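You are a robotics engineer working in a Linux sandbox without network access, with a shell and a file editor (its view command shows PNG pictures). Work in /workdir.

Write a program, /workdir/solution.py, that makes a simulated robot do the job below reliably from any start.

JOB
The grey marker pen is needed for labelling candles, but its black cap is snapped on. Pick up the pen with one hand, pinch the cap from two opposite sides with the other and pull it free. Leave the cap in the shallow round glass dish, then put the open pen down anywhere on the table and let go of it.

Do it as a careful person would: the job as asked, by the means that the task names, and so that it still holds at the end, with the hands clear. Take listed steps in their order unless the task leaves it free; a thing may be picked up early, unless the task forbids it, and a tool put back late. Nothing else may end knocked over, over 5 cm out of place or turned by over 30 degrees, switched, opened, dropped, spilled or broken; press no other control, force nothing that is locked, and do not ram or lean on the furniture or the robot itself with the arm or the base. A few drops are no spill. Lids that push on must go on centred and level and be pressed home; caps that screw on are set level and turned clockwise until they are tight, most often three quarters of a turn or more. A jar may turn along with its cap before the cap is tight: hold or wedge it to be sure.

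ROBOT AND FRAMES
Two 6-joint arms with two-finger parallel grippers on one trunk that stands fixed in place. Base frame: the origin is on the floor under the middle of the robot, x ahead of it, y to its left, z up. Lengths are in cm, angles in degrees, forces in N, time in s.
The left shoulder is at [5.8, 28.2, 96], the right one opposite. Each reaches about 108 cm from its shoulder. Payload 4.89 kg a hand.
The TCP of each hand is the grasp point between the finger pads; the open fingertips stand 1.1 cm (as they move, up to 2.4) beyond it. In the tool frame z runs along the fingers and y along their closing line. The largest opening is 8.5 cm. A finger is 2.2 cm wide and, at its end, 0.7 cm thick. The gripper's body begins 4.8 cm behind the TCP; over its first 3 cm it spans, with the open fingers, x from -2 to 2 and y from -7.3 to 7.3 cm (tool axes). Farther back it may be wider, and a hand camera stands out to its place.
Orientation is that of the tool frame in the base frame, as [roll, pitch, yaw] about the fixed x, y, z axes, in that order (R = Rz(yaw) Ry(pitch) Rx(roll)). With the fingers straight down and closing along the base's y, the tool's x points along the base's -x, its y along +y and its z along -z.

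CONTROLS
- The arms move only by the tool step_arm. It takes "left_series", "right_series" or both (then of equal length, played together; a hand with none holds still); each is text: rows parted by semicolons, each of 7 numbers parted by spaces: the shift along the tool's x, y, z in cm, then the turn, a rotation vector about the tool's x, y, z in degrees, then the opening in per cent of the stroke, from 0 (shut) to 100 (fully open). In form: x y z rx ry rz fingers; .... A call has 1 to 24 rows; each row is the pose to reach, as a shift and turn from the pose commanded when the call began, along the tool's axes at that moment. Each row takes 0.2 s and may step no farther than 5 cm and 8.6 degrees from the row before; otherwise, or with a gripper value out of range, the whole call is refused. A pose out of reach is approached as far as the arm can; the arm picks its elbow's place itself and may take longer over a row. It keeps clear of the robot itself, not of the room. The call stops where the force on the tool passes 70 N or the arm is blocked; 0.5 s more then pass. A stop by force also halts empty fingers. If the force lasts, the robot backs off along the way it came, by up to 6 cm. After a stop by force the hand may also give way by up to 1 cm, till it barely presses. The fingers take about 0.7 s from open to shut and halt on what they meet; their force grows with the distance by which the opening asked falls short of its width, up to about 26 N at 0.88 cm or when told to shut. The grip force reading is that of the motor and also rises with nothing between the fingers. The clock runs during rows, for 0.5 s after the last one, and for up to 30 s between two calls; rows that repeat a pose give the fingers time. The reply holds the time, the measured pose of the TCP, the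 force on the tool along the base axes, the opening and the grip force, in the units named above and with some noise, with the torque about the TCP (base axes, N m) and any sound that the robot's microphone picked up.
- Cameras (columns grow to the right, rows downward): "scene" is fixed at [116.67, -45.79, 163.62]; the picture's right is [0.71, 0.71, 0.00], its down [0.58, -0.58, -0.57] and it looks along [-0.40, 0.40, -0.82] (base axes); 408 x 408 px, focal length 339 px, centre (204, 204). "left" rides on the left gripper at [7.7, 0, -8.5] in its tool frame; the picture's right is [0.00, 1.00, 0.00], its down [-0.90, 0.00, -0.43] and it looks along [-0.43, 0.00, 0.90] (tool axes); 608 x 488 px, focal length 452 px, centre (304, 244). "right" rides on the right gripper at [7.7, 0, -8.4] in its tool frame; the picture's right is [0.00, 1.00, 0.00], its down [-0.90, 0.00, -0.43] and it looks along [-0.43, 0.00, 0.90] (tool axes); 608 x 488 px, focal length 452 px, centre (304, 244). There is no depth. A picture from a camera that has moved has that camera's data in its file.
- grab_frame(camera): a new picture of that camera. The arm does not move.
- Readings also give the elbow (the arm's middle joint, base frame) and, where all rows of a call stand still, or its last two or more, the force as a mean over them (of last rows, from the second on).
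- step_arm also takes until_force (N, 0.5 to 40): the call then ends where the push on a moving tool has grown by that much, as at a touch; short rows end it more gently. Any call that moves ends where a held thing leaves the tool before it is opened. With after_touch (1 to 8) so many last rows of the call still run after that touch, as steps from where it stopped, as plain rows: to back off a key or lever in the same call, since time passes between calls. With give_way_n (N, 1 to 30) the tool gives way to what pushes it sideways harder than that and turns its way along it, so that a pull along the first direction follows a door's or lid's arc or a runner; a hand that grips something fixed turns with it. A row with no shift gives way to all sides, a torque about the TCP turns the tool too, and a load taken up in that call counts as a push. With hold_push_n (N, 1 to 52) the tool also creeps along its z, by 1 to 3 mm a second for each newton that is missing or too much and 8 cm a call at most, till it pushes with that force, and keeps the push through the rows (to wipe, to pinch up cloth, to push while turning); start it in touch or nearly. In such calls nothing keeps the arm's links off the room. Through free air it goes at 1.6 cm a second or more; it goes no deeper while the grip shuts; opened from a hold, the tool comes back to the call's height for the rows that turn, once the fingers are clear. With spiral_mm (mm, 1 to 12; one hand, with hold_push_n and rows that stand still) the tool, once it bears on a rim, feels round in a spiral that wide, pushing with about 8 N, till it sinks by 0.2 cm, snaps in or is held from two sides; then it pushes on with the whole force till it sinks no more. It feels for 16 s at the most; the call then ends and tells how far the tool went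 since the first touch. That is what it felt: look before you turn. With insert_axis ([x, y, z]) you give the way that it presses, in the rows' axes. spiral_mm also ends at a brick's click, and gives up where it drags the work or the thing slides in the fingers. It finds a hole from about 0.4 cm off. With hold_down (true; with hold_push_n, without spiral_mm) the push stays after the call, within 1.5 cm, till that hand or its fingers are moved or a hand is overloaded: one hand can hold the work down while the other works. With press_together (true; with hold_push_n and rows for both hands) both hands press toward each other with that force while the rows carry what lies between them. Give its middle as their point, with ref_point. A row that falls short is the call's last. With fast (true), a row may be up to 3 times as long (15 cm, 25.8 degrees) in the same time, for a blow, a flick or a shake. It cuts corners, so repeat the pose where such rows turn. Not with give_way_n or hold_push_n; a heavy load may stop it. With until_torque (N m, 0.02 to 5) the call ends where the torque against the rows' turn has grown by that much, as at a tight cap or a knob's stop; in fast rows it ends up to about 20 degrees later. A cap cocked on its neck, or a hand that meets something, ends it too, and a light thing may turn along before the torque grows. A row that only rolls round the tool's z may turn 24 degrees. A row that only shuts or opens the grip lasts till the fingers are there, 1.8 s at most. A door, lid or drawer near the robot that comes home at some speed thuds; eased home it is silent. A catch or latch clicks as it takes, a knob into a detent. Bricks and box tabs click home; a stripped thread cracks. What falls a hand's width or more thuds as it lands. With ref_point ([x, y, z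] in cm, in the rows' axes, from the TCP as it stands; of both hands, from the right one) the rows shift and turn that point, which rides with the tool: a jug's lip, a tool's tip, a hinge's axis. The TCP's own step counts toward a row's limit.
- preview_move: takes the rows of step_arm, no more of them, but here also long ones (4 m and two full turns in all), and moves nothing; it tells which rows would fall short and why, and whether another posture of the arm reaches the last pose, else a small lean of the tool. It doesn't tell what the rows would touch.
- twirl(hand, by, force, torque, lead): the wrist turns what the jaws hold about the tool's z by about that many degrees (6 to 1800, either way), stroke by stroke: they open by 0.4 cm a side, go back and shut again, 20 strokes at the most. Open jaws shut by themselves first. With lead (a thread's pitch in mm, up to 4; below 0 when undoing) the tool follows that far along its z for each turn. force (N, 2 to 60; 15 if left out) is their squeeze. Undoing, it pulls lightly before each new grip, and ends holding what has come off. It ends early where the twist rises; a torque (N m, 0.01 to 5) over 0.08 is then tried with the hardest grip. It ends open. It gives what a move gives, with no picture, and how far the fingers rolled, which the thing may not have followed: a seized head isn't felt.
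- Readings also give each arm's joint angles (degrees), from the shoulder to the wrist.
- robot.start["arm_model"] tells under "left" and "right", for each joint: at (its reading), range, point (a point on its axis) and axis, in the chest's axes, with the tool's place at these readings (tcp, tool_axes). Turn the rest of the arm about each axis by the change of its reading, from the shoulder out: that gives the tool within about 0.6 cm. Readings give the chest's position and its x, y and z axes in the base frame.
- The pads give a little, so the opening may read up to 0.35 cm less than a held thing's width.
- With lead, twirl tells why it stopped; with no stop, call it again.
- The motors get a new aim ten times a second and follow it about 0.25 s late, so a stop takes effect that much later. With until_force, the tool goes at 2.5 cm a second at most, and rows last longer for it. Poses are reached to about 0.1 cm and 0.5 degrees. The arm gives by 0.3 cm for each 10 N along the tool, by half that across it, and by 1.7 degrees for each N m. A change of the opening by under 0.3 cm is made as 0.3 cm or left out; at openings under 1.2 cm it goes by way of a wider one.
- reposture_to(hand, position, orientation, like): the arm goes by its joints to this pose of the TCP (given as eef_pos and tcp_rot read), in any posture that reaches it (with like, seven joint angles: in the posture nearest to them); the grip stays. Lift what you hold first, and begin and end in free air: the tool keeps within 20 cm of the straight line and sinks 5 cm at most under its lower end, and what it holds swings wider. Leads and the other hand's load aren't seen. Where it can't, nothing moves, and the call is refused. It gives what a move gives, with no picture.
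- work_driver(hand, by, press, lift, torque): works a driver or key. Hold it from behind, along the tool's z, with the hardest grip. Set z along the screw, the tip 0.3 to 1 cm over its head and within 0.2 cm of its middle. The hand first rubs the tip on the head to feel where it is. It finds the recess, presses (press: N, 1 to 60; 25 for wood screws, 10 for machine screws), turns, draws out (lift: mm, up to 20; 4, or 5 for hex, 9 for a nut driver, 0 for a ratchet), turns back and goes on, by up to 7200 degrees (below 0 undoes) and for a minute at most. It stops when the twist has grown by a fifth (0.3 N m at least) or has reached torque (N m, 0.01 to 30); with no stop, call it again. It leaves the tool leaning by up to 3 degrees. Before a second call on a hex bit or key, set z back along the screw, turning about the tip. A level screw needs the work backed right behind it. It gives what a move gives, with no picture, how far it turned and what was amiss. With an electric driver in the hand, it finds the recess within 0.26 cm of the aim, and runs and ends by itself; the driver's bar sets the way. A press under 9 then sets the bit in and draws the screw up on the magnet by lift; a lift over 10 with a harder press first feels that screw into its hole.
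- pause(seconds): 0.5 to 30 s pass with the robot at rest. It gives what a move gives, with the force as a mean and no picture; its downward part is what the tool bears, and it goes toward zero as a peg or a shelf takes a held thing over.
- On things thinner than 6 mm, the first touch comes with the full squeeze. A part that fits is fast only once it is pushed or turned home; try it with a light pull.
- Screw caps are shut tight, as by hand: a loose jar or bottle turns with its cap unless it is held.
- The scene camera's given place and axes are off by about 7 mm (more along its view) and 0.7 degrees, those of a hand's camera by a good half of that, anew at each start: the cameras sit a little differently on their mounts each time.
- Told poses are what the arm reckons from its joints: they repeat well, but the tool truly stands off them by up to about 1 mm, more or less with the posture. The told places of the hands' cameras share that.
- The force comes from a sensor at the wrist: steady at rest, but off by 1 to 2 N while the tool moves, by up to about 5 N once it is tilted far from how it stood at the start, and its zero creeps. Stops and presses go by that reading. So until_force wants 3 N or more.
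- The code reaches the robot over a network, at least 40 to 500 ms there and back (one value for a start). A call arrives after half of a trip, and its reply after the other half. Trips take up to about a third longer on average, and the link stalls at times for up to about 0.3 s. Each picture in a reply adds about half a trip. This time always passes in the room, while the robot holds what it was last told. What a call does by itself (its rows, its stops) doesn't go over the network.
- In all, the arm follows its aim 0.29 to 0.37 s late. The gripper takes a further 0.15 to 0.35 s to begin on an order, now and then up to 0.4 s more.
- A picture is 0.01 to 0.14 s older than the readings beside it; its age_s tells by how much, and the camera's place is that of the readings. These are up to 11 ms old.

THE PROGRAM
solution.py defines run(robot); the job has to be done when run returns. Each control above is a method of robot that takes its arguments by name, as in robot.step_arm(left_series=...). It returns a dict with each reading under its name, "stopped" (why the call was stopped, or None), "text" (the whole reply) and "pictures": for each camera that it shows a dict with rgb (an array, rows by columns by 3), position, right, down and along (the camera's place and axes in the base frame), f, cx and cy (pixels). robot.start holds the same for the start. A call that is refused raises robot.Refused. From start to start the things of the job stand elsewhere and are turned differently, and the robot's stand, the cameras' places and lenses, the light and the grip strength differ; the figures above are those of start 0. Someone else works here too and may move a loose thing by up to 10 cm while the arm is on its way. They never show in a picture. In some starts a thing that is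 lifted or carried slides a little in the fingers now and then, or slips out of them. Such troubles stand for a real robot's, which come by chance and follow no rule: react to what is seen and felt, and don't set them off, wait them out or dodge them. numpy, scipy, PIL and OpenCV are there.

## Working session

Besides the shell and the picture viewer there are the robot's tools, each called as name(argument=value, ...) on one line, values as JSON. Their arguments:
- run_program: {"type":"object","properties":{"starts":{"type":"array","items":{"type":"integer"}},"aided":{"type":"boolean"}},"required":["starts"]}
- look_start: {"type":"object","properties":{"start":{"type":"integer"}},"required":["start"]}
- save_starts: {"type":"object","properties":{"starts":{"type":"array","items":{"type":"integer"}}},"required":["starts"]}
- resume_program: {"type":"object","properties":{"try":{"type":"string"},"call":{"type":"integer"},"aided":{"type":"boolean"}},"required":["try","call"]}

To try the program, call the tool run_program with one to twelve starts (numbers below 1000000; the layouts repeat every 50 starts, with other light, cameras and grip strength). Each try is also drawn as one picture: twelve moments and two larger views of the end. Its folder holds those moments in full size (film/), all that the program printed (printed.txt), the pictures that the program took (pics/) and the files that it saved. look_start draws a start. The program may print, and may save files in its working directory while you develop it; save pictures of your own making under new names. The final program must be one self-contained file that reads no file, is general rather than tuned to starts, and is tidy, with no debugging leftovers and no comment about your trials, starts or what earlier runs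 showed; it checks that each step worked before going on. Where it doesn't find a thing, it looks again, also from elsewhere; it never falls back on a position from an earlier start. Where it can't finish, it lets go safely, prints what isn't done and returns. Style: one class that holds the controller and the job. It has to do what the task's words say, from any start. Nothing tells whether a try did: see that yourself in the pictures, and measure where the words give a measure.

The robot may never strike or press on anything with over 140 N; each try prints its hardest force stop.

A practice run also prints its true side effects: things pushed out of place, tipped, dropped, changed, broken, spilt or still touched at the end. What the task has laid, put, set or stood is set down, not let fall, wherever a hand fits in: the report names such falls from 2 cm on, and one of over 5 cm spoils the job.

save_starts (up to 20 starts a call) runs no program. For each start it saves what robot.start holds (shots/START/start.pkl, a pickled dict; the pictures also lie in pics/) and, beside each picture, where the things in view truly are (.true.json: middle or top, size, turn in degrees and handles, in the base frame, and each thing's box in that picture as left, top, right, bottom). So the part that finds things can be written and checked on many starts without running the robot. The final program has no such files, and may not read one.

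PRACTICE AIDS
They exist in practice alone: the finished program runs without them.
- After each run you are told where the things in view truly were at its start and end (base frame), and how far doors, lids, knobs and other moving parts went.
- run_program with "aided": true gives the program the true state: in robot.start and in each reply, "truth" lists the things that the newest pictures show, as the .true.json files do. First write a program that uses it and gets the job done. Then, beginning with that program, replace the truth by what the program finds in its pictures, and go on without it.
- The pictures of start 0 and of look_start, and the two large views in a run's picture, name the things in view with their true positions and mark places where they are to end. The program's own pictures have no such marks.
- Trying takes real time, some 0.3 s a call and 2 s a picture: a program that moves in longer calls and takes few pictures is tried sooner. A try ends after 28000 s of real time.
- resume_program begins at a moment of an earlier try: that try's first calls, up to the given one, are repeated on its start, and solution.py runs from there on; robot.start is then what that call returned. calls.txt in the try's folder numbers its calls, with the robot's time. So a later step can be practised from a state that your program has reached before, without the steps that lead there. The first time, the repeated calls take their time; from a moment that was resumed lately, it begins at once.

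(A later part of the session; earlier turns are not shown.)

View /workdir/pics/m0.png

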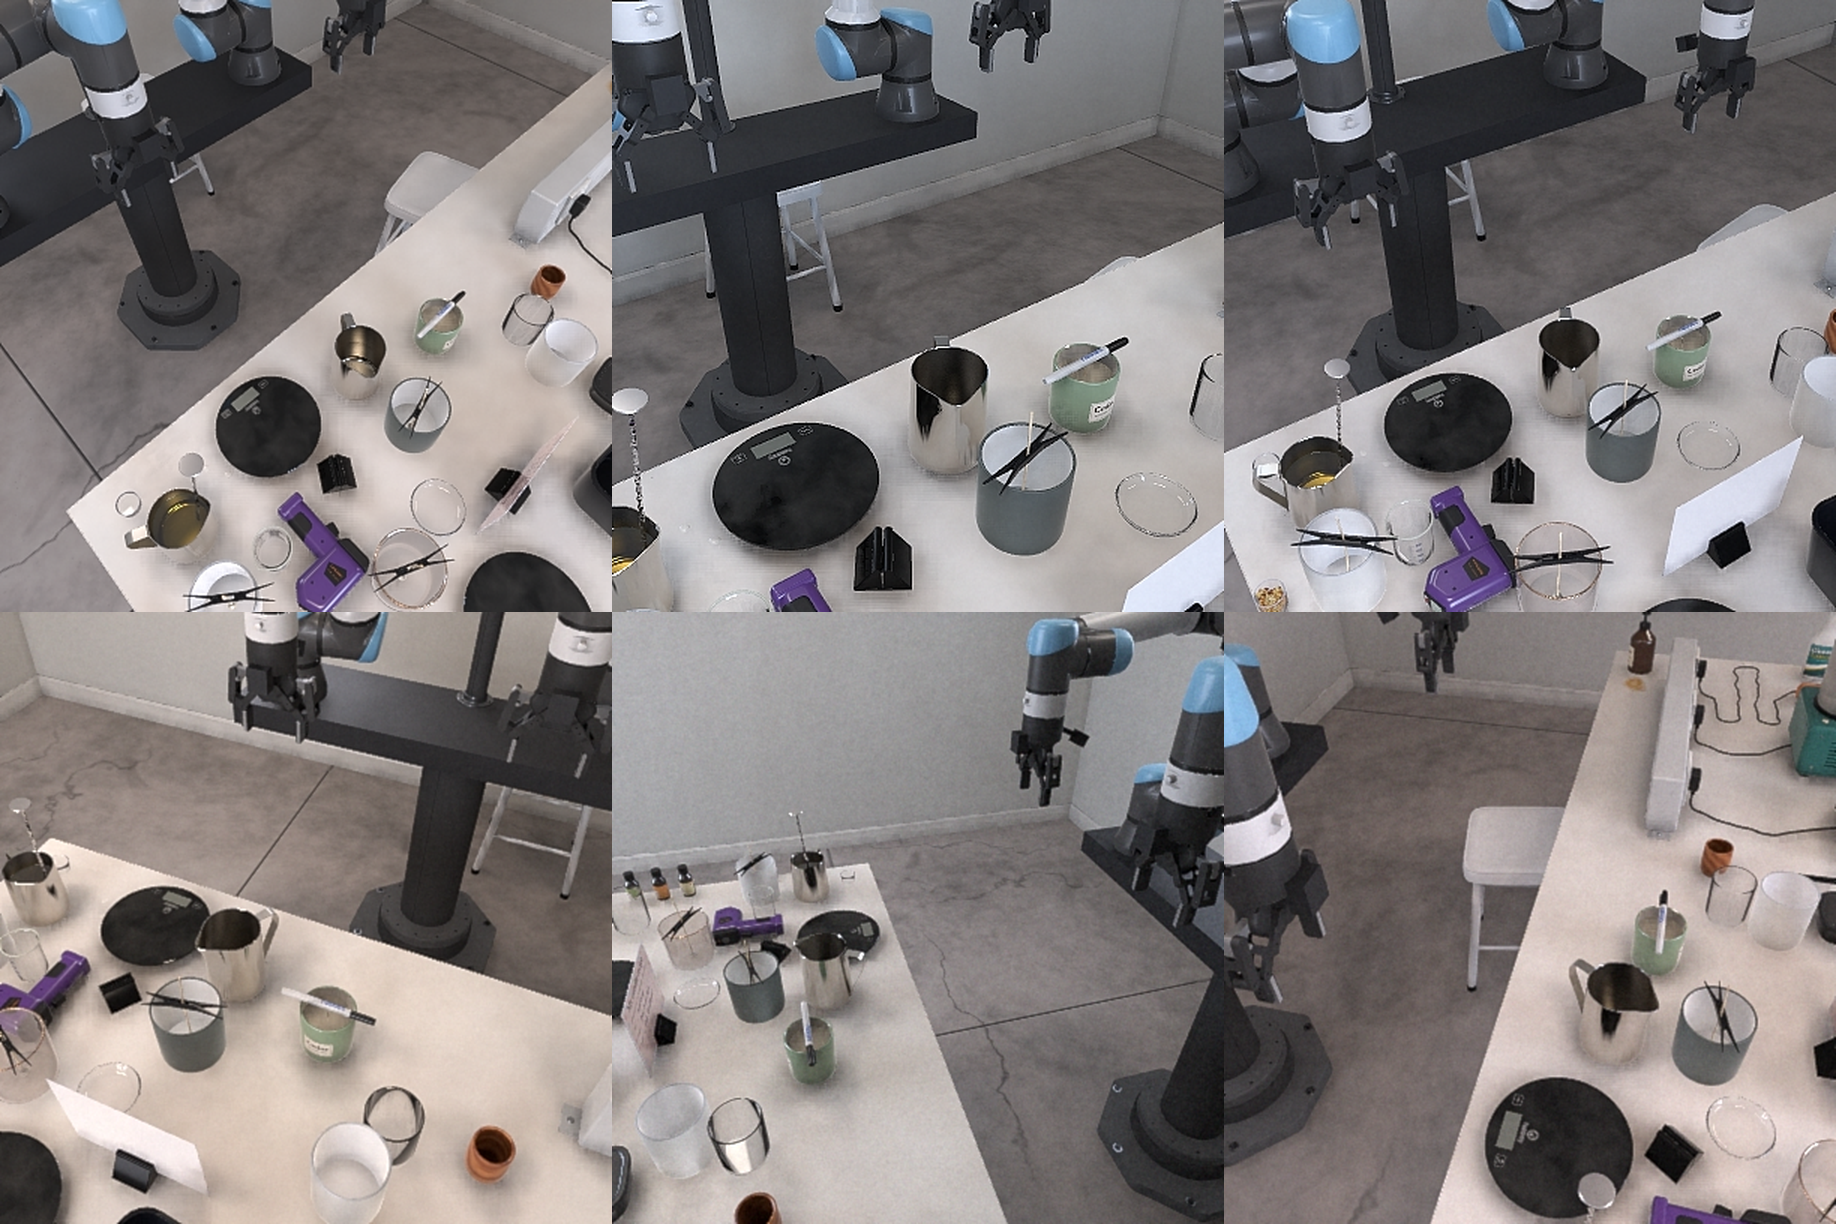

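View /workdir/pics/m6.png

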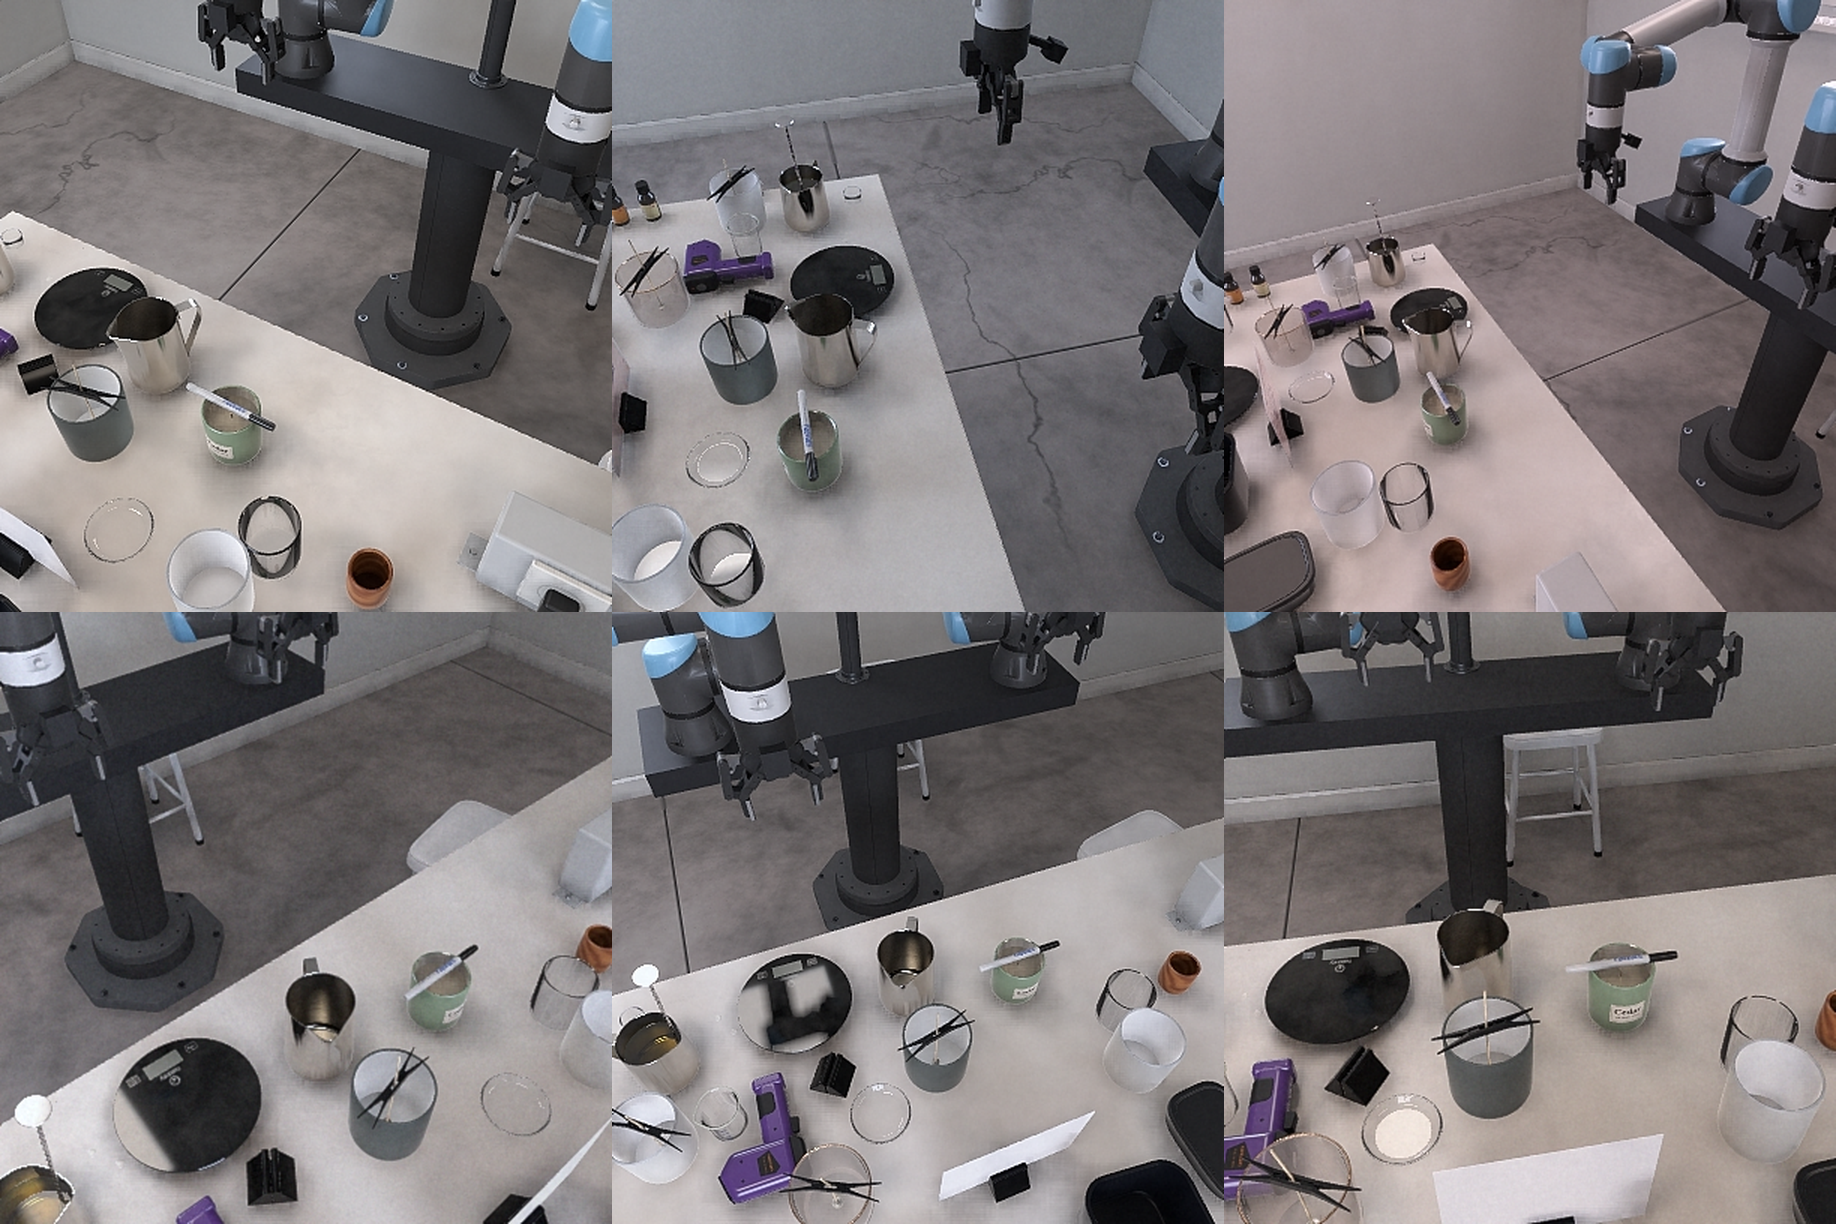

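View /workdir/pics/m12.png

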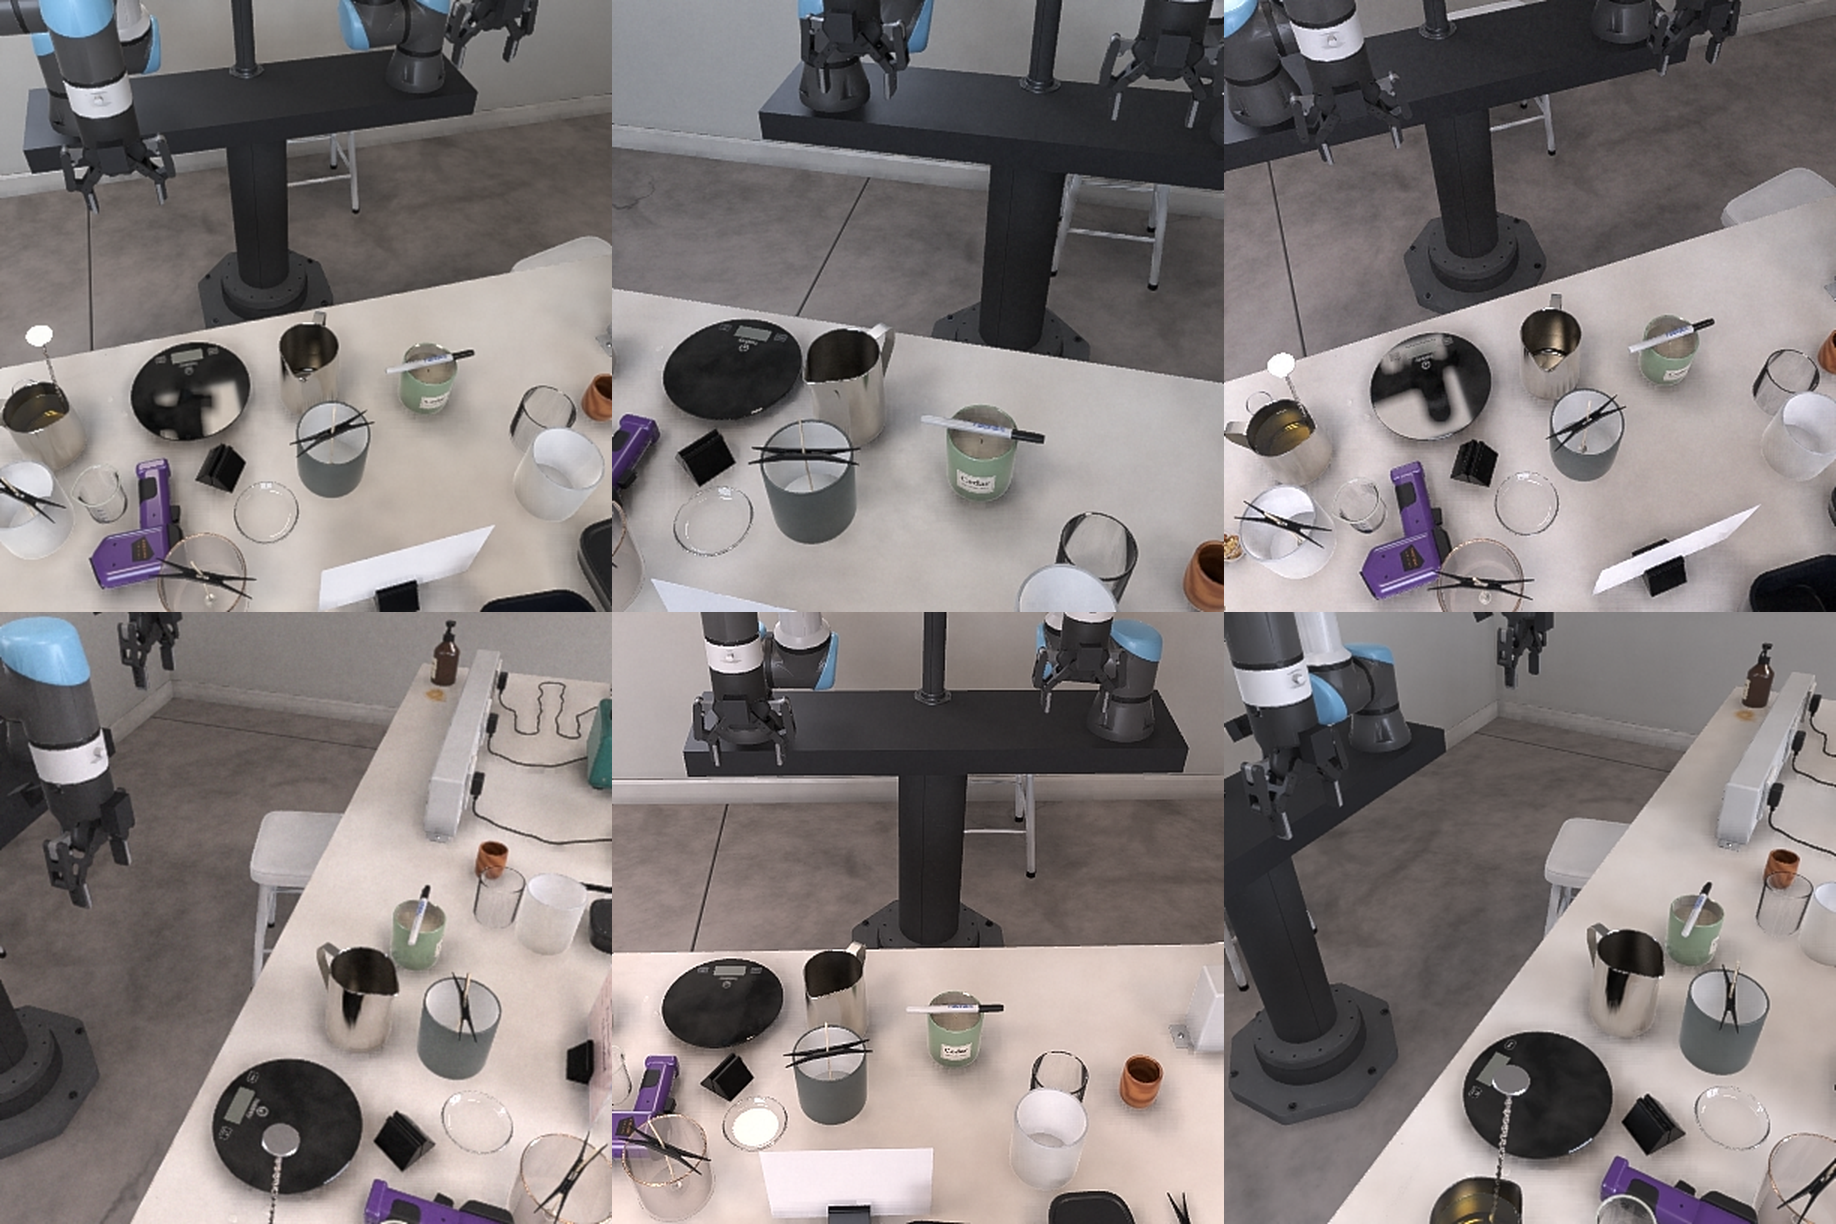

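```bash
cd /workdir; python3 -c "
import json,pickle
import numpy as np
allt={}
for i in range(20):
    d=pickle.load(open(f'shots/{i}/start.pkl','rb'))
    T={}
    for c in ['scene','left','right']:
        for t in json.load(open(f'shots/{i}/pics/000_{c}.true.json'))['things']:
            T[t['name']]=t
    p=np.array(T['marker pen']['centre'])
    print(i,p,np.round(np.array(T['glass dish']['centre'])-p,1),d['left_eef_pos'],d['right_eef_pos'],d['left_tcp_rot'],d['right_tcp_rot'],d['pictures']['scene']['f'],d['pictures']['left']['f'],d['pictures']['left']['rgb'].shape, d['chest position'])
    for n,t in T.items():
        allt.setdefault(n,set()).add((tuple(np.round(np.array(t['centre'])-p*[1,1,0],1).tolist()),tuple(t.get('size',[]))))
for n,v in allt.items():
    if n!='glass dish': print(n,v)
"; python3 -c "
import cv2,scipy,numpy,PIL;print(cv2.__version__,scipy.__version__,numpy.__version__,PIL.__version__)"
```

```text
0 [97.   7.2 85. ] [ 20.  -24.4  -8.3] [54.48, 27.87, 108.64] [52.57, -19.44, 105.1] [180.0, -0.1, 179.8] [180.0, 0.0, 180.0] 338.8 452.2 (488, 608, 3) [0.0, -0.0, 95.99]
1 [102.    2.2  85. ] [15.8 -3.4 -8.3] [57.42, 26.94, 106.44] [67.7, -32.47, 105.97] [-180.0, 0.0, 180.0] [-180.0, 0.0, 180.0] 490.9 452.2 (488, 608, 3) [0.0, -0.01, 95.99]
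2 [92.   2.2 85. ] [14.1 -5.4 -8.3] [66.98, 27.04, 101.32] [68.33, -35.99, 104.38] [180.0, 0.0, 180.0] [-179.8, 0.1, -180.0] 560.5 452.2 (488, 608, 3) [-0.01, -0.01, 95.99]
3 [97.   2.2 85. ] [ 19.9 -23.3  -8.3] [61.71, 20.5, 108.23] [63.5, -20.54, 104.27] [-180.0, 0.0, 180.0] [179.9, -0.1, 179.9] 426.1 452.2 (488, 608, 3) [-0.01, 0.0, 95.98]
4 [102.    7.2  85. ] [ 20.3 -22.9  -8.3] [52.38, 19.96, 109.44] [51.76, -21.46, 108.8] [-180.0, 0.0, 179.9] [179.9, 0.0, -180.0] 356.1 452.2 (488, 608, 3) [0.0, 0.01, 96.02]
5 [102.   -2.8  85. ] [ 13.  -27.1  -8.3] [58.8, 27.09, 107.18] [64.36, -37.53, 104.9] [-180.0, -0.1, 179.9] [-179.9, 0.1, -180.0] 419.2 452.2 (488, 608, 3) [0.0, 0.01, 95.99]
6 [102.    2.2  85. ] [18.5 -4.4 -8.3] [64.48, 30.3, 100.42] [58.94, -21.95, 107.07] [-180.0, 0.0, -180.0] [180.0, 0.1, 180.0] 453.3 452.2 (488, 608, 3) [-0.01, -0.01, 95.98]
7 [97.   2.2 85. ] [13.  -3.1 -8.3] [59.92, 20.4, 103.24] [62.28, -30.84, 106.22] [-180.0, 0.0, -180.0] [180.0, 0.0, -180.0] 419.2 452.2 (488, 608, 3) [0.01, -0.0, 96.01]
8 [102.   -2.8  85. ] [ 20.1 -22.2  -8.3] [51.9, 21.18, 105.98] [53.9, -25.57, 104.16] [180.0, 0.0, -180.0] [-180.0, -0.1, -180.0] 341.9 452.2 (488, 608, 3) [0.0, 0.01, 95.99]
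9 [102.    2.2  85. ] [17.  -2.4 -8.3] [53.27, 17.35, 105.11] [57.3, -25.09, 103.24] [180.0, 0.0, 179.9] [-180.0, 0.0, 180.0] 434.9 452.2 (488, 608, 3) [-0.0, -0.02, 96.01]
10 [92.  -2.8 85. ] [ 13.  -27.1  -8.3] [51.55, 21.99, 108.58] [68.44, -30.69, 105.71] [-180.0, 0.0, 180.0] [-180.0, 0.0, 180.0] 376.5 452.2 (488, 608, 3) [0.01, -0.0, 95.98]
11 [102.    7.2  85. ] [ 13.  -27.1  -8.3] [63.49, 27.75, 100.04] [53.98, -14.96, 103.15] [180.0, 0.0, -180.0] [179.9, 0.0, -179.9] 461.2 452.2 (488, 608, 3) [0.01, 0.01, 96.02]
12 [97.   7.2 85. ] [ 13.  -27.1  -8.3] [55.51, 30.46, 109.48] [70.34, -30.87, 101.96] [180.0, 0.0, 180.0] [-180.0, 0.0, -180.0] 400.8 452.2 (488, 608, 3) [0.01, -0.01, 96.01]
13 [92.   2.2 85. ] [ 13.  -27.1  -8.3] [53.22, 17.69, 105.52] [51.46, -22.34, 104.32] [-180.0, 0.0, -180.0] [-180.0, 0.0, 179.9] 480.5 452.2 (488, 608, 3) [-0.0, -0.01, 96.01]
14 [92.   7.2 85. ] [ 13.  -27.1  -8.3] [54.21, 27.6, 102.33] [59.69, -26.53, 105.28] [-180.0, 0.0, 179.9] [-180.0, -0.1, 180.0] 403.0 452.2 (488, 608, 3) [-0.02, 0.02, 96.01]
15 [102.    2.2  85. ] [ 13.  -27.1  -8.3] [52.06, 20.79, 109.6] [64.37, -19.61, 99.57] [-180.0, -0.1, -179.9] [-180.0, 0.0, -180.0] 427.6 452.2 (488, 608, 3) [-0.0, 0.01, 95.98]
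16 [97.  -2.8 85. ] [ 13.  -27.1  -8.3] [52.53, 19.55, 109.27] [65.28, -32.23, 107.4] [180.0, 0.0, 180.0] [-180.0, 0.0, -180.0] 560.5 452.2 (488, 608, 3) [0.0, -0.0, 96.0]
17 [97.   2.2 85. ] [ 13.  -27.   -8.3] [53.4, 29.84, 105.69] [50.63, -24.09, 102.91] [-180.0, -0.1, 180.0] [180.0, 0.1, 180.0] 409.4 452.2 (488, 608, 3) [-0.0, 0.01, 96.0]
18 [92.  -2.8 85. ] [ 13.  -27.1  -8.3] [59.46, 27.72, 110.22] [57.57, -29.89, 103.76] [-180.0, 0.0, -180.0] [180.0, 0.0, -180.0] 419.5 452.2 (488, 608, 3) [0.0, 0.02, 95.99]
19 [102.    7.2  85. ] [ 13.  -27.1  -8.3] [67.53, 41.55, 109.64] [53.24, -17.7, 100.2] [-180.0, 0.0, 179.9] [-179.9, 0.0, 180.0] 560.5 452.2 (488, 608, 3) [-0.0, 0.01, 96.0]
marker pen {((0.0, 0.0, 85.0), (1.1, 1.1, 12.5))}
round scale tare key {((-15.6, -29.9, 77.8), ())}
round scale power key {((-15.8, -38.4, 77.8), ())}
bar spoon {((-4.9, -51.1, 88.8), (3.0, 3.0, 25.1))}
round scale {((-9.3, -34.3, 76.9), (18.5, 18.5, 1.8))}
tall steel jug {((-6.3, -15.8, 82.1), (12.6, 9.3, 12.3))}
shallow plastic cup {((-15.2, -59.3, 77.1), (3.8, 3.8, 2.1))}
small steel jug {((-5.9, -56.4, 81.1), (12.3, 9.0, 10.3))}
marker cap {((-0.1, 5.8, 85.0), (1.3, 1.1, 3.7))}
card stand {((5.0, -32.0, 77.7), (5.1, 5.8, 3.4))}
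wick holder {((7.6, -56.0, 86.5), (12.0, 2.2, 0.8)), ((8.6, -16.9, 86.5), (11.6, 2.2, 0.8))}
glass beaker {((6.6, -47.6, 79.6), (5.7, 5.6, 7.1))}
candle {((0.0, 0.8, 80.3), (7.9, 7.9, 8.5))}
wooden pot {((9.1, 26.2, 79.0), (5.2, 5.1, 6.0))}
wick {((8.5, -16.7, 84.5), (1.5, 1.5, 15.3)), ((7.2, -56.6, 84.2), (1.5, 1.6, 14.8))}
grey candle jar {((8.5, -16.7, 81.1), (9.8, 9.8, 10.1))}
thermometer trigger {((10.5, -38.9, 77.9), ())}
white candle jar {((7.1, -56.6, 81.1), (9.1, 9.1, 10.1))}
4.12.0 1.16.1 2.3.5 12.3.0
```

```bash
mkdir -p /workdir/dev; cd /workdir; cat > dev/base.py <<'EOF'
import numpy as np, pickle, cv2
from scipy.spatial.transform import Rotation as Rot
from scipy.optimize import least_squares, minimize

def unit(v):
    v=np.asarray(v,float); return v/np.linalg.norm(v)
def rotm(axis,deg):
    return Rot.from_rotvec(unit(axis)*np.radians(deg)).as_matrix()
def frame(z,x):
    z=unit(z); x=unit(np.asarray(x,float)-z*np.dot(x,z)); return np.column_stack([x,np.cross(z,x),z])
class Arm:
    def __init__(s,start,hand):
        m=start['arm_model'][hand]; s.idx=[0,1,3,4,5,6]
        C=np.array(start['chest axes']).T; c=np.array(start['chest position'])
        s.at=np.array(m['at'])[s.idx]; s.ax=np.array([unit(C@m['axis'][i]) for i in s.idx]); s.pt=np.array([C@m['point'][i]+c for i in s.idx])
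        s.rng=np.array(m['range'])[s.idx]; s.tcp=C@m['tcp']+c; s.R=C@np.array(m['tool_axes']).T
    def fk(s,q,links=False):
        R=np.eye(3); t=np.zeros(3); P=[]
        for a,p,d in zip(s.ax,s.pt,np.radians(q-s.at)):
            P.append(R@p+t)
            K=np.array([[0,-a[2],a[1]],[a[2],0,-a[0]],[-a[1],a[0],0]])
            r=np.eye(3)+np.sin(d)*K+(1-np.cos(d))*K@K
            t=t+R@(p-r@p); R=R@r
        if links: return R@s.tcp+t,R@s.R,np.array(P)
        return R@s.tcp+t,R@s.R
    def ik(s,p,R,q0):
        def f(q):
            a,B=s.fk(q); return np.r_[a-p,20*Rot.from_matrix(B@R.T).as_rotvec()]
        r=least_squares(f,np.clip(q0,s.rng[:,0]+.1,s.rng[:,1]-.1),bounds=s.rng.T)
        return r.x,np.linalg.norm(r.fun)
class Bot:
    def __init__(s,robot):
        s.robot=robot; s.r=robot.start; s.arm={h:Arm(robot.start,h) for h in('left','right')}; s.grip={'left':100,'right':100}
    def pose(s,h):
        return np.array(s.r[h+'_eef_pos']),Rot.from_euler('xyz',s.r[h+'_tcp_rot'],degrees=True).as_matrix()
    def q(s,h): return np.array(s.r[h+'_joint angles'])[[0,1,3,4,5,6]]
    def rows(s,h,p,R,step=4.5,turn=8):
        p0,R0=s.pose(h); d=R0.T@(p-p0); w=Rot.from_matrix(R0.T@R).as_rotvec(degrees=True)
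        n=int(max(1,np.ceil(np.linalg.norm(d)/step),np.ceil(np.linalg.norm(w)/turn)))
        return [np.r_[d*k/n,w*k/n,s.grip[h]] for k in range(1,n+1)]
    def move(s,h,p,R,step=4.5,turn=8,**kw):
        while True:
            rows=s.rows(h,np.array(p,float),R,step,turn)
            s.r=s.robot.step_arm(**{h+'_series':';'.join(' '.join('%.3f'%v for v in r) for r in rows[:24])},**kw)
            if len(rows)<=24 or s.r['stopped']: return s.r
    def fingers(s,h,g,n=1):
        s.grip[h]=g
        s.r=s.robot.step_arm(**{h+'_series':';'.join(['0 0 0 0 0 0 %.1f'%g]*n)})
        return s.r
EOF
cat > dev/e1.py <<'EOF'
def run(robot):
    b=Bot(robot)
    T={t['name']:t for t in robot.start['truth']['things']} if isinstance(robot.start['truth'],dict) else {t['name']:t for t in robot.start['truth']}
    pen=np.array(T['marker pen']['centre']); dish=np.array(T['glass dish']['centre'])
    print(pen,dish, [m for m in dir(robot) if not m.startswith('_')])
    for tilt in (30,45,60,75):
        d=unit([dish[0]-6,dish[1]+28,0]); z=d*np.sin(np.radians(tilt))+np.array([0,0,-np.cos(np.radians(tilt))])
        R=frame(z,[-1,0,-1]); p0,R0=b.pose('right')
        row=np.r_[R0.T@(dish+[0,0,3]-p0),Rot.from_matrix(R0.T@R).as_rotvec(degrees=True),100]
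        print(tilt, robot.preview_move(right_series=' '.join('%.2f'%v for v in row))['text'])
    R=frame([1,0,-1],[-1,0,-1])
    r=b.move('right',[95,-22,105],R); print(r['text'], r['pictures'].keys())
    r=robot.grab_frame(camera='right'); print(r['text'])
    R=frame([1,0.15,-0.4],[-1,0,-1])
    r=b.move('right',[125,-18,100],R); print(r['text'])
    r=b.move('right',[90,-25,110],R); print(r['text'])
    R=frame([1,-0.3,-1.6],[-1,0.3,-1])
    r=b.move('left',pen+[-8,3,15],R); print(r['text'])
    r=robot.grab_frame(camera='left')
EOF
cat dev/base.py dev/e1.py > solution.py
```

```text
(no output)
```

run_program(starts=[0], aided=true)

```text
start 0: the program ran to its end; ended at 11 s after 10 calls; force stops 0; side effects: none; picture: runs/002_start0/film.png
truly, at the start (base frame, cm): marker pen middle [97.0, 7.2, 85.0], turned 0.0 degrees; glass dish middle [117.0, -17.2, 76.7], turned -83.0 degrees; round scale tare key middle [81.4, -22.7, 77.8], slid to -0.0 (shut 0.0, open 0.1); round scale power key middle [81.2, -31.2, 77.8], slid to -0.0 (shut 0.0, open 0.1)
truly, at the end (base frame, cm): marker pen middle [97.0, 7.2, 85.0], turned 0.0 degrees; glass dish middle [117.0, -17.2, 76.7], turned -83.0 degrees; marker cap middle [96.9, 13.0, 85.0], turned 0.0 degrees; candle middle [97.0, 8.0, 80.3], turned -90.0 degrees; bar spoon middle [92.1, -43.9, 88.8], turned -116.0 degrees; tall steel jug middle [90.7, -8.6, 82.1], turned -29.0 degrees; wick holder middle [105.6, -9.7, 86.5], turned -78.0 degrees; small clear jar middle [108.2, 21.2, 80.3], turned -90.0 degrees; wick middle [105.5, -9.5, 84.5], turned -90.0 degrees; grey candle jar middle [105.5, -9.5, 81.1], turned -90.0 degrees; round scale middle [87.7, -27.1, 76.9],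 turned -92.0 degrees; card stand middle [102.0, -24.8, 77.7], turned -34.0 degrees; white candle jar middle [116.4, 18.5, 81.1], turned -90.0 degrees; wooden pot middle [106.1, 33.4, 79.0], turned -90.0 degrees; wick holder middle [104.6, -48.8, 86.5], turned -128.0 degrees; glass beaker middle [103.6, -40.4, 79.6], turned -80.0 degrees
truly, parts that move: round scale tare key slides from 0 (shut) to 1 (open) mm: -0 at the start, -0 to -0 on the way, -0 at the end; round scale power key slides from 0 (shut) to 1 (open) mm: -0 at the start, -0 to -0 on the way, -0 at the end; thermometer trigger slides from 0 (shut) to 5 (open) mm: -0 at the start, -0 to -0 on the way, -0 at the end
ct_keys([])
taken
time_s: 5.9
left_eef_pos: [54.49, 27.88, 108.63]
left_tcp_rot: [180.0, -0.1, 179.8]
left_contact_force: [0.6, 0.1, 0.8]
left_wrist_torque: [-0.04, 0.1, -0.02]
left_gripper_width: 8.53
left_grip_force: 0.1
left_joint angles: [0.8, -0.1, 0.0, 98.4, 98.2, 90.0, 0.7]
left_elbow: [5.91, 41.29, 138.5]
right_eef_pos: [111.31, -19.86, 102.35]
right_tcp_rot: [173.4, 57.2, 177.4]
right_contact_force: [-1.6, 1.8, -2.2]
right_wrist_torque: [-0.02, -0.42, -0.18]
right_gripper_width: 8.53
right_grip_force: 0.1
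right_joint angles: [4.6, 81.6, 0.0, 1.4, 140.5, 89.4, 3.9]
right_elbow: [47.89, -37.89, 102.18]
right hand out of reach, approached as far as the arm can: row 4 (row 4: joint 3 at its end (1 is at the shoulder); short by 0.9 cm and 1.0 degrees)
right joints allow a turn about the tool's z of: [170.0, -170.0]
chest position: [0.01, -0.0, 95.99]
chest axes: [[1.0, 0.0, -0.0001], [0.0, 1.0, 0.0], [0.0001, 0.0, 1.0]]
time_s: 8.2
left_eef_pos: [54.47, 27.85, 108.64]
left_tcp_rot: [180.0, -0.1, 179.8]
left_contact_force: [0.2, 0.4, 0.4]
left_wrist_torque: [-0.1, 0.04, 0.0]
left_gripper_width: 8.53
left_grip_force: 0.1
left_joint angles: [0.9, -0.1, 0.0, 98.4, 98.2, 90.0, 0.7]
left_elbow: [5.91, 41.29, 138.5]
right_eef_pos: [89.9, -25.02, 109.81]
right_tcp_rot: [163.6, 67.9, 170.8]
right_contact_force: [-2.1, 1.9, -3.0]
right_wrist_torque: [0.07, -0.53, -0.23]
right_gripper_width: 8.53
right_grip_force: 0.1
right_joint angles: [0.2, 36.0, 0.0, 86.6, 191.2, 82.3, 3.6]
right_elbow: [30.99, -41.2, 130.41]
right joints allow a turn about the tool's z of: [170.0, -170.0]
chest position: [-0.01, -0.01, 95.99]
chest axes: [[1.0, -0.0001, 0.0001], [0.0001, 1.0, 0.0001], [-0.0001, -0.0001, 1.0]]
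time_s: 10.9
left_eef_pos: [89.0, 10.24, 99.98]
left_tcp_rot: [179.8, 32.8, 163.3]
left_contact_force: [-1.0, 0.2, 0.8]
left_wrist_torque: [0.01, -0.08, 0.01]
left_gripper_width: 8.53
left_grip_force: 0.1
left_joint angles: [11.6, 42.9, 0.0, 65.2, 140.8, 87.4, -4.3]
left_elbow: [34.21, 35.51, 127.1]
right_eef_pos: [89.95, -25.03, 109.82]
right_tcp_rot: [163.7, 67.7, 170.9]
right_contact_force: [-1.4, 2.0, -2.3]
right_wrist_torque: [0.05, -0.41, -0.23]
right_gripper_width: 8.53
right_grip_force: 0.1
right_joint angles: [0.2, 36.0, 0.0, 86.5, 190.9, 82.3, 3.5]
right_elbow: [30.99, -41.2, 130.41]
left joints allow a turn about the tool's z of: [170.0, -180.0]
chest position: [0.01, -0.01, 95.99]
chest axes: [[1.0, -0.0001, 0.0], [0.0001, 1.0, 0.0001], [0.0, -0.0001, 1.0]]
```

```bash
cd /workdir; ls -R runs/002_start0; head -c 7000 runs/002_start0/printed.txt | grep -v -E "^(left_|chest|right_(grip|wrist|contact|elbow))"; cat runs/002_start0/calls.txt | cut -c1-200
```

```text
runs/002_start0:
calls.txt
film
film.png
pics
printed.txt
solution.py

runs/002_start0/film:
00_0s.png
01_0s.png
02_6s.png
03_6s.png
04_6s.png
05_6s.png
06_11s.png
07_11s.png
08_11s.png
09_11s.png
10_11s.png
11_11s.png

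runs/002_start0/pics:
000_left.json
000_left.png
000_right.json
000_right.png
000_scene.json
000_scene.png
006_right.json
006_right.png
012_left.json
012_left.png
[97.   7.2 85. ] [117.  -17.2  76.7] ['Refused', 'start']
30 right hand would fall short: row 1 (row 1: joint 3 at its end (1 is at the shoulder); short by 13.5 cm and 5.0 degrees; no clear posture reaches the last pose from here)
45 right hand would fall short: row 1 (row 1: joint 3 at its end (1 is at the shoulder); short by 8.8 cm and 5.0 degrees; no clear posture reaches the last pose from here)
60 right hand would fall short: row 1 (row 1: joint 3 at its end (1 is at the shoulder); short by 6.7 cm and 5.0 degrees; no clear posture reaches the last pose from here)
75 right hand would fall short: row 1 (row 1: joint 3 at its end (1 is at the shoulder); short by 6.8 cm and 7.0 degrees; no clear posture reaches the last pose from here)
time_s: 3.8
right_eef_pos: [94.91, -22.0, 105.04]
right_tcp_rot: [-179.9, 44.7, -180.0]
right_joint angles: [5.2, 42.9, 0.0, 64.8, 152.2, 93.8, 3.8]
right joints allow a turn about the tool's z of: [170.0, -170.0]
taken
time_s: 5.9
right_eef_pos: [111.31, -19.86, 102.35]
right_tcp_rot: [173.4, 57.2, 177.4]
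right_joint angles: [4.6, 81.6, 0.0, 1.4, 140.5, 89.4, 3.9]
right hand out of reach, approached as far as the arm can: row 4 (row 4: joint 3 at its end (1 is at the shoulder); short by 0.9 cm and 1.0 degrees)
right joints allow a turn about the tool's z of: [170.0, -170.0]
time_s: 8.2
right_eef_pos: [89.9, -25.02, 109.81]
right_tcp_rot: [163.6, 67.9, 170.8]
right_joint angles: [0.2, 36.0, 0.0, 86.6, 191.2, 82.3, 3.6]
right joints allow a turn about the tool's z of: [170.0, -170.0]
time_s: 10.9
right_eef_pos: [89.95, -25.03, 109.82]
right_tcp_rot: [163.7, 67.7, 170.9]
right_joint angles: [0.2, 36.0, 0.0, 86.5, 190.9, 82.3, 3.5]
left joints allow a turn about the tool's z of: [170.0, -180.0]
1 0.1 s preview_move
2 0.4 s preview_move
3 0.6 s preview_move
4 0.8 s preview_move
5 3.8 s step_arm
6 4.0 s grab_frame
7 5.9 s step_arm
8 8.2 s step_arm
9 10.9 s step_arm
10 11.2 s grab_frame
```

View /workdir/runs/002_start0/film.png

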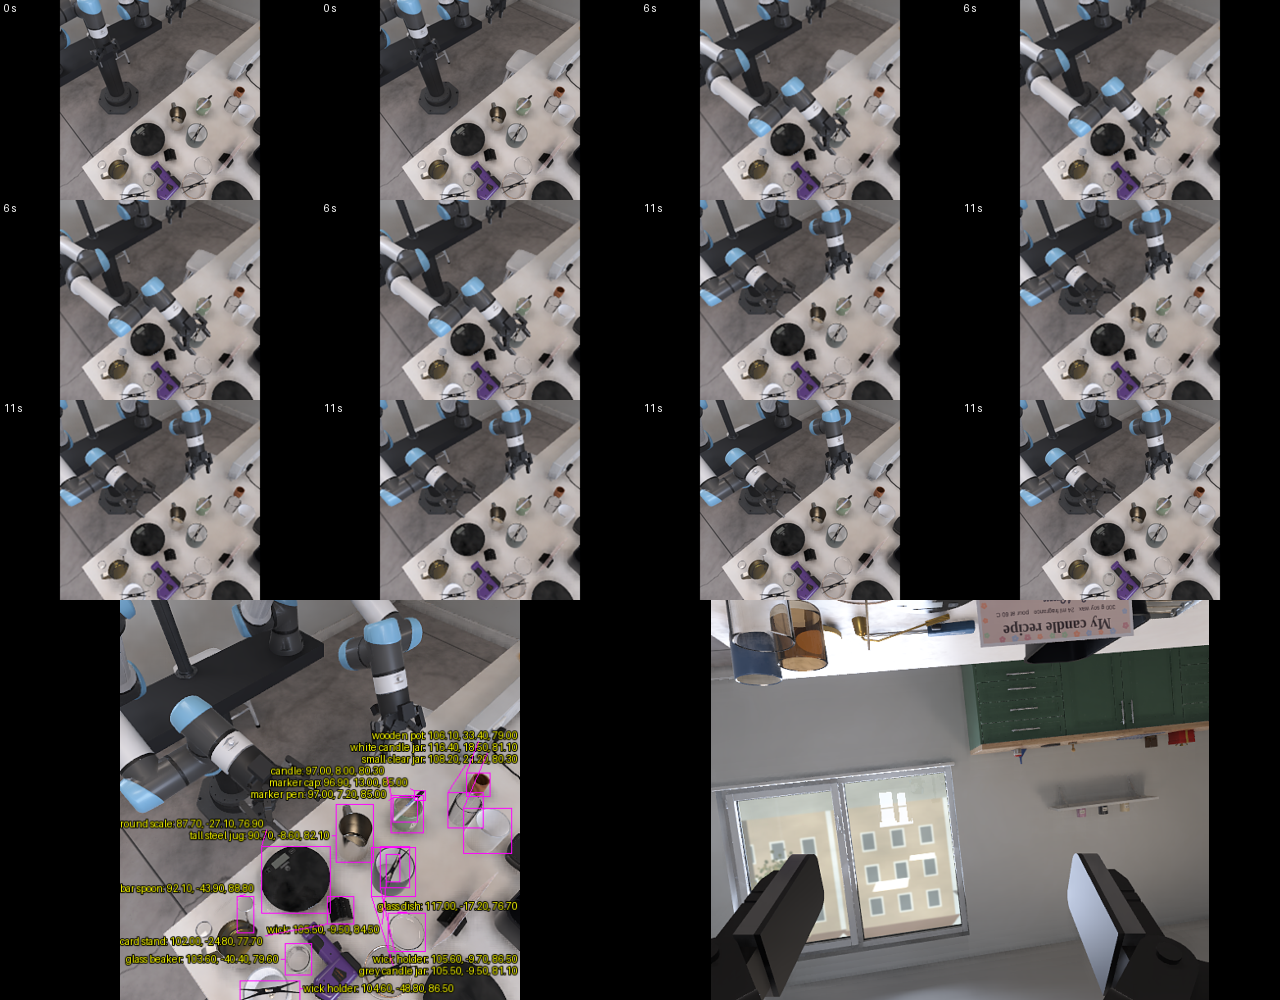

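save_starts(starts=[20,21,22,23,24,25,26,27,28,29,30,31,32,33,34,35,36,37,38,39])

```text
shots/20: start.pkl, pics/000_scene.true.json, pics/000_right.true.json, pics/000_left.true.json
shots/21: start.pkl, pics/000_scene.true.json, pics/000_right.true.json, pics/000_left.true.json
shots/22: start.pkl, pics/000_scene.true.json, pics/000_right.true.json, pics/000_left.true.json
shots/23: start.pkl, pics/000_scene.true.json, pics/000_right.true.json, pics/000_left.true.json
shots/24: start.pkl, pics/000_scene.true.json, pics/000_right.true.json, pics/000_left.true.json
shots/25: start.pkl, pics/000_scene.true.json, pics/000_right.true.json, pics/000_left.true.json
shots/26: start.pkl, pics/000_scene.true.json, pics/000_right.true.json, pics/000_left.true.json
shots/27: start.pkl, pics/000_scene.true.json, pics/000_right.true.json, pics/000_left.true.json
shots/28: start.pkl, pics/000_scene.true.json, pics/000_right.true.json, pics/000_left.true.json
shots/29: start.pkl, pics/000_scene.true.json, pics/000_right.true.json, pics/000_left.true.json
shots/30: start.pkl, pics/000_scene.true.json, pics/000_right.true.json, pics/000_left.true.json
shots/31: start.pkl, pics/000_scene.true.json, pics/000_right.true.json, pics/000_left.true.json
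shots/32: start.pkl, pics/000_scene.true.json, pics/000_right.true.json, pics/000_left.true.json
shots/33: start.pkl, pics/000_scene.true.json, pics/000_right.true.json, pics/000_left.true.json
shots/34: start.pkl, pics/000_scene.true.json, pics/000_right.true.json, pics/000_left.true.json
shots/35: start.pkl, pics/000_scene.true.json, pics/000_right.true.json, pics/000_left.true.json
shots/36: start.pkl, pics/000_scene.true.json, pics/000_right.true.json, pics/000_left.true.json
shots/37: start.pkl, pics/000_scene.true.json, pics/000_right.true.json, pics/000_left.true.json
shots/38: start.pkl, pics/000_scene.true.json, pics/000_right.true.json, pics/000_left.true.json
shots/39: start.pkl, pics/000_scene.true.json, pics/000_right.true.json, pics/000_left.true.json
```

save_starts(starts=[40,41,42,43,44,45,46,47,48,49,50,51,52,53,100,101])

```text
shots/40: start.pkl, pics/000_scene.true.json, pics/000_right.true.json, pics/000_left.true.json
shots/41: start.pkl, pics/000_scene.true.json, pics/000_right.true.json, pics/000_left.true.json
shots/42: start.pkl, pics/000_scene.true.json, pics/000_right.true.json, pics/000_left.true.json
shots/43: start.pkl, pics/000_scene.true.json, pics/000_right.true.json, pics/000_left.true.json
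shots/44: start.pkl, pics/000_scene.true.json, pics/000_right.true.json, pics/000_left.true.json
shots/45: start.pkl, pics/000_scene.true.json, pics/000_right.true.json, pics/000_left.true.json
shots/46: start.pkl, pics/000_scene.true.json, pics/000_right.true.json, pics/000_left.true.json
shots/47: start.pkl, pics/000_scene.true.json, pics/000_right.true.json, pics/000_left.true.json
shots/48: start.pkl, pics/000_scene.true.json, pics/000_right.true.json, pics/000_left.true.json
shots/49: start.pkl, pics/000_scene.true.json, pics/000_right.true.json, pics/000_left.true.json
shots/50: start.pkl, pics/000_scene.true.json, pics/000_right.true.json, pics/000_left.true.json
shots/51: start.pkl, pics/000_scene.true.json, pics/000_right.true.json, pics/000_left.true.json
shots/52: start.pkl, pics/000_scene.true.json, pics/000_right.true.json, pics/000_left.true.json
shots/53: start.pkl, pics/000_scene.true.json, pics/000_right.true.json, pics/000_left.true.json
shots/100: start.pkl, pics/000_scene.true.json, pics/000_right.true.json, pics/000_left.true.json
shots/101: start.pkl, pics/000_scene.true.json, pics/000_right.true.json, pics/000_left.true.json
```

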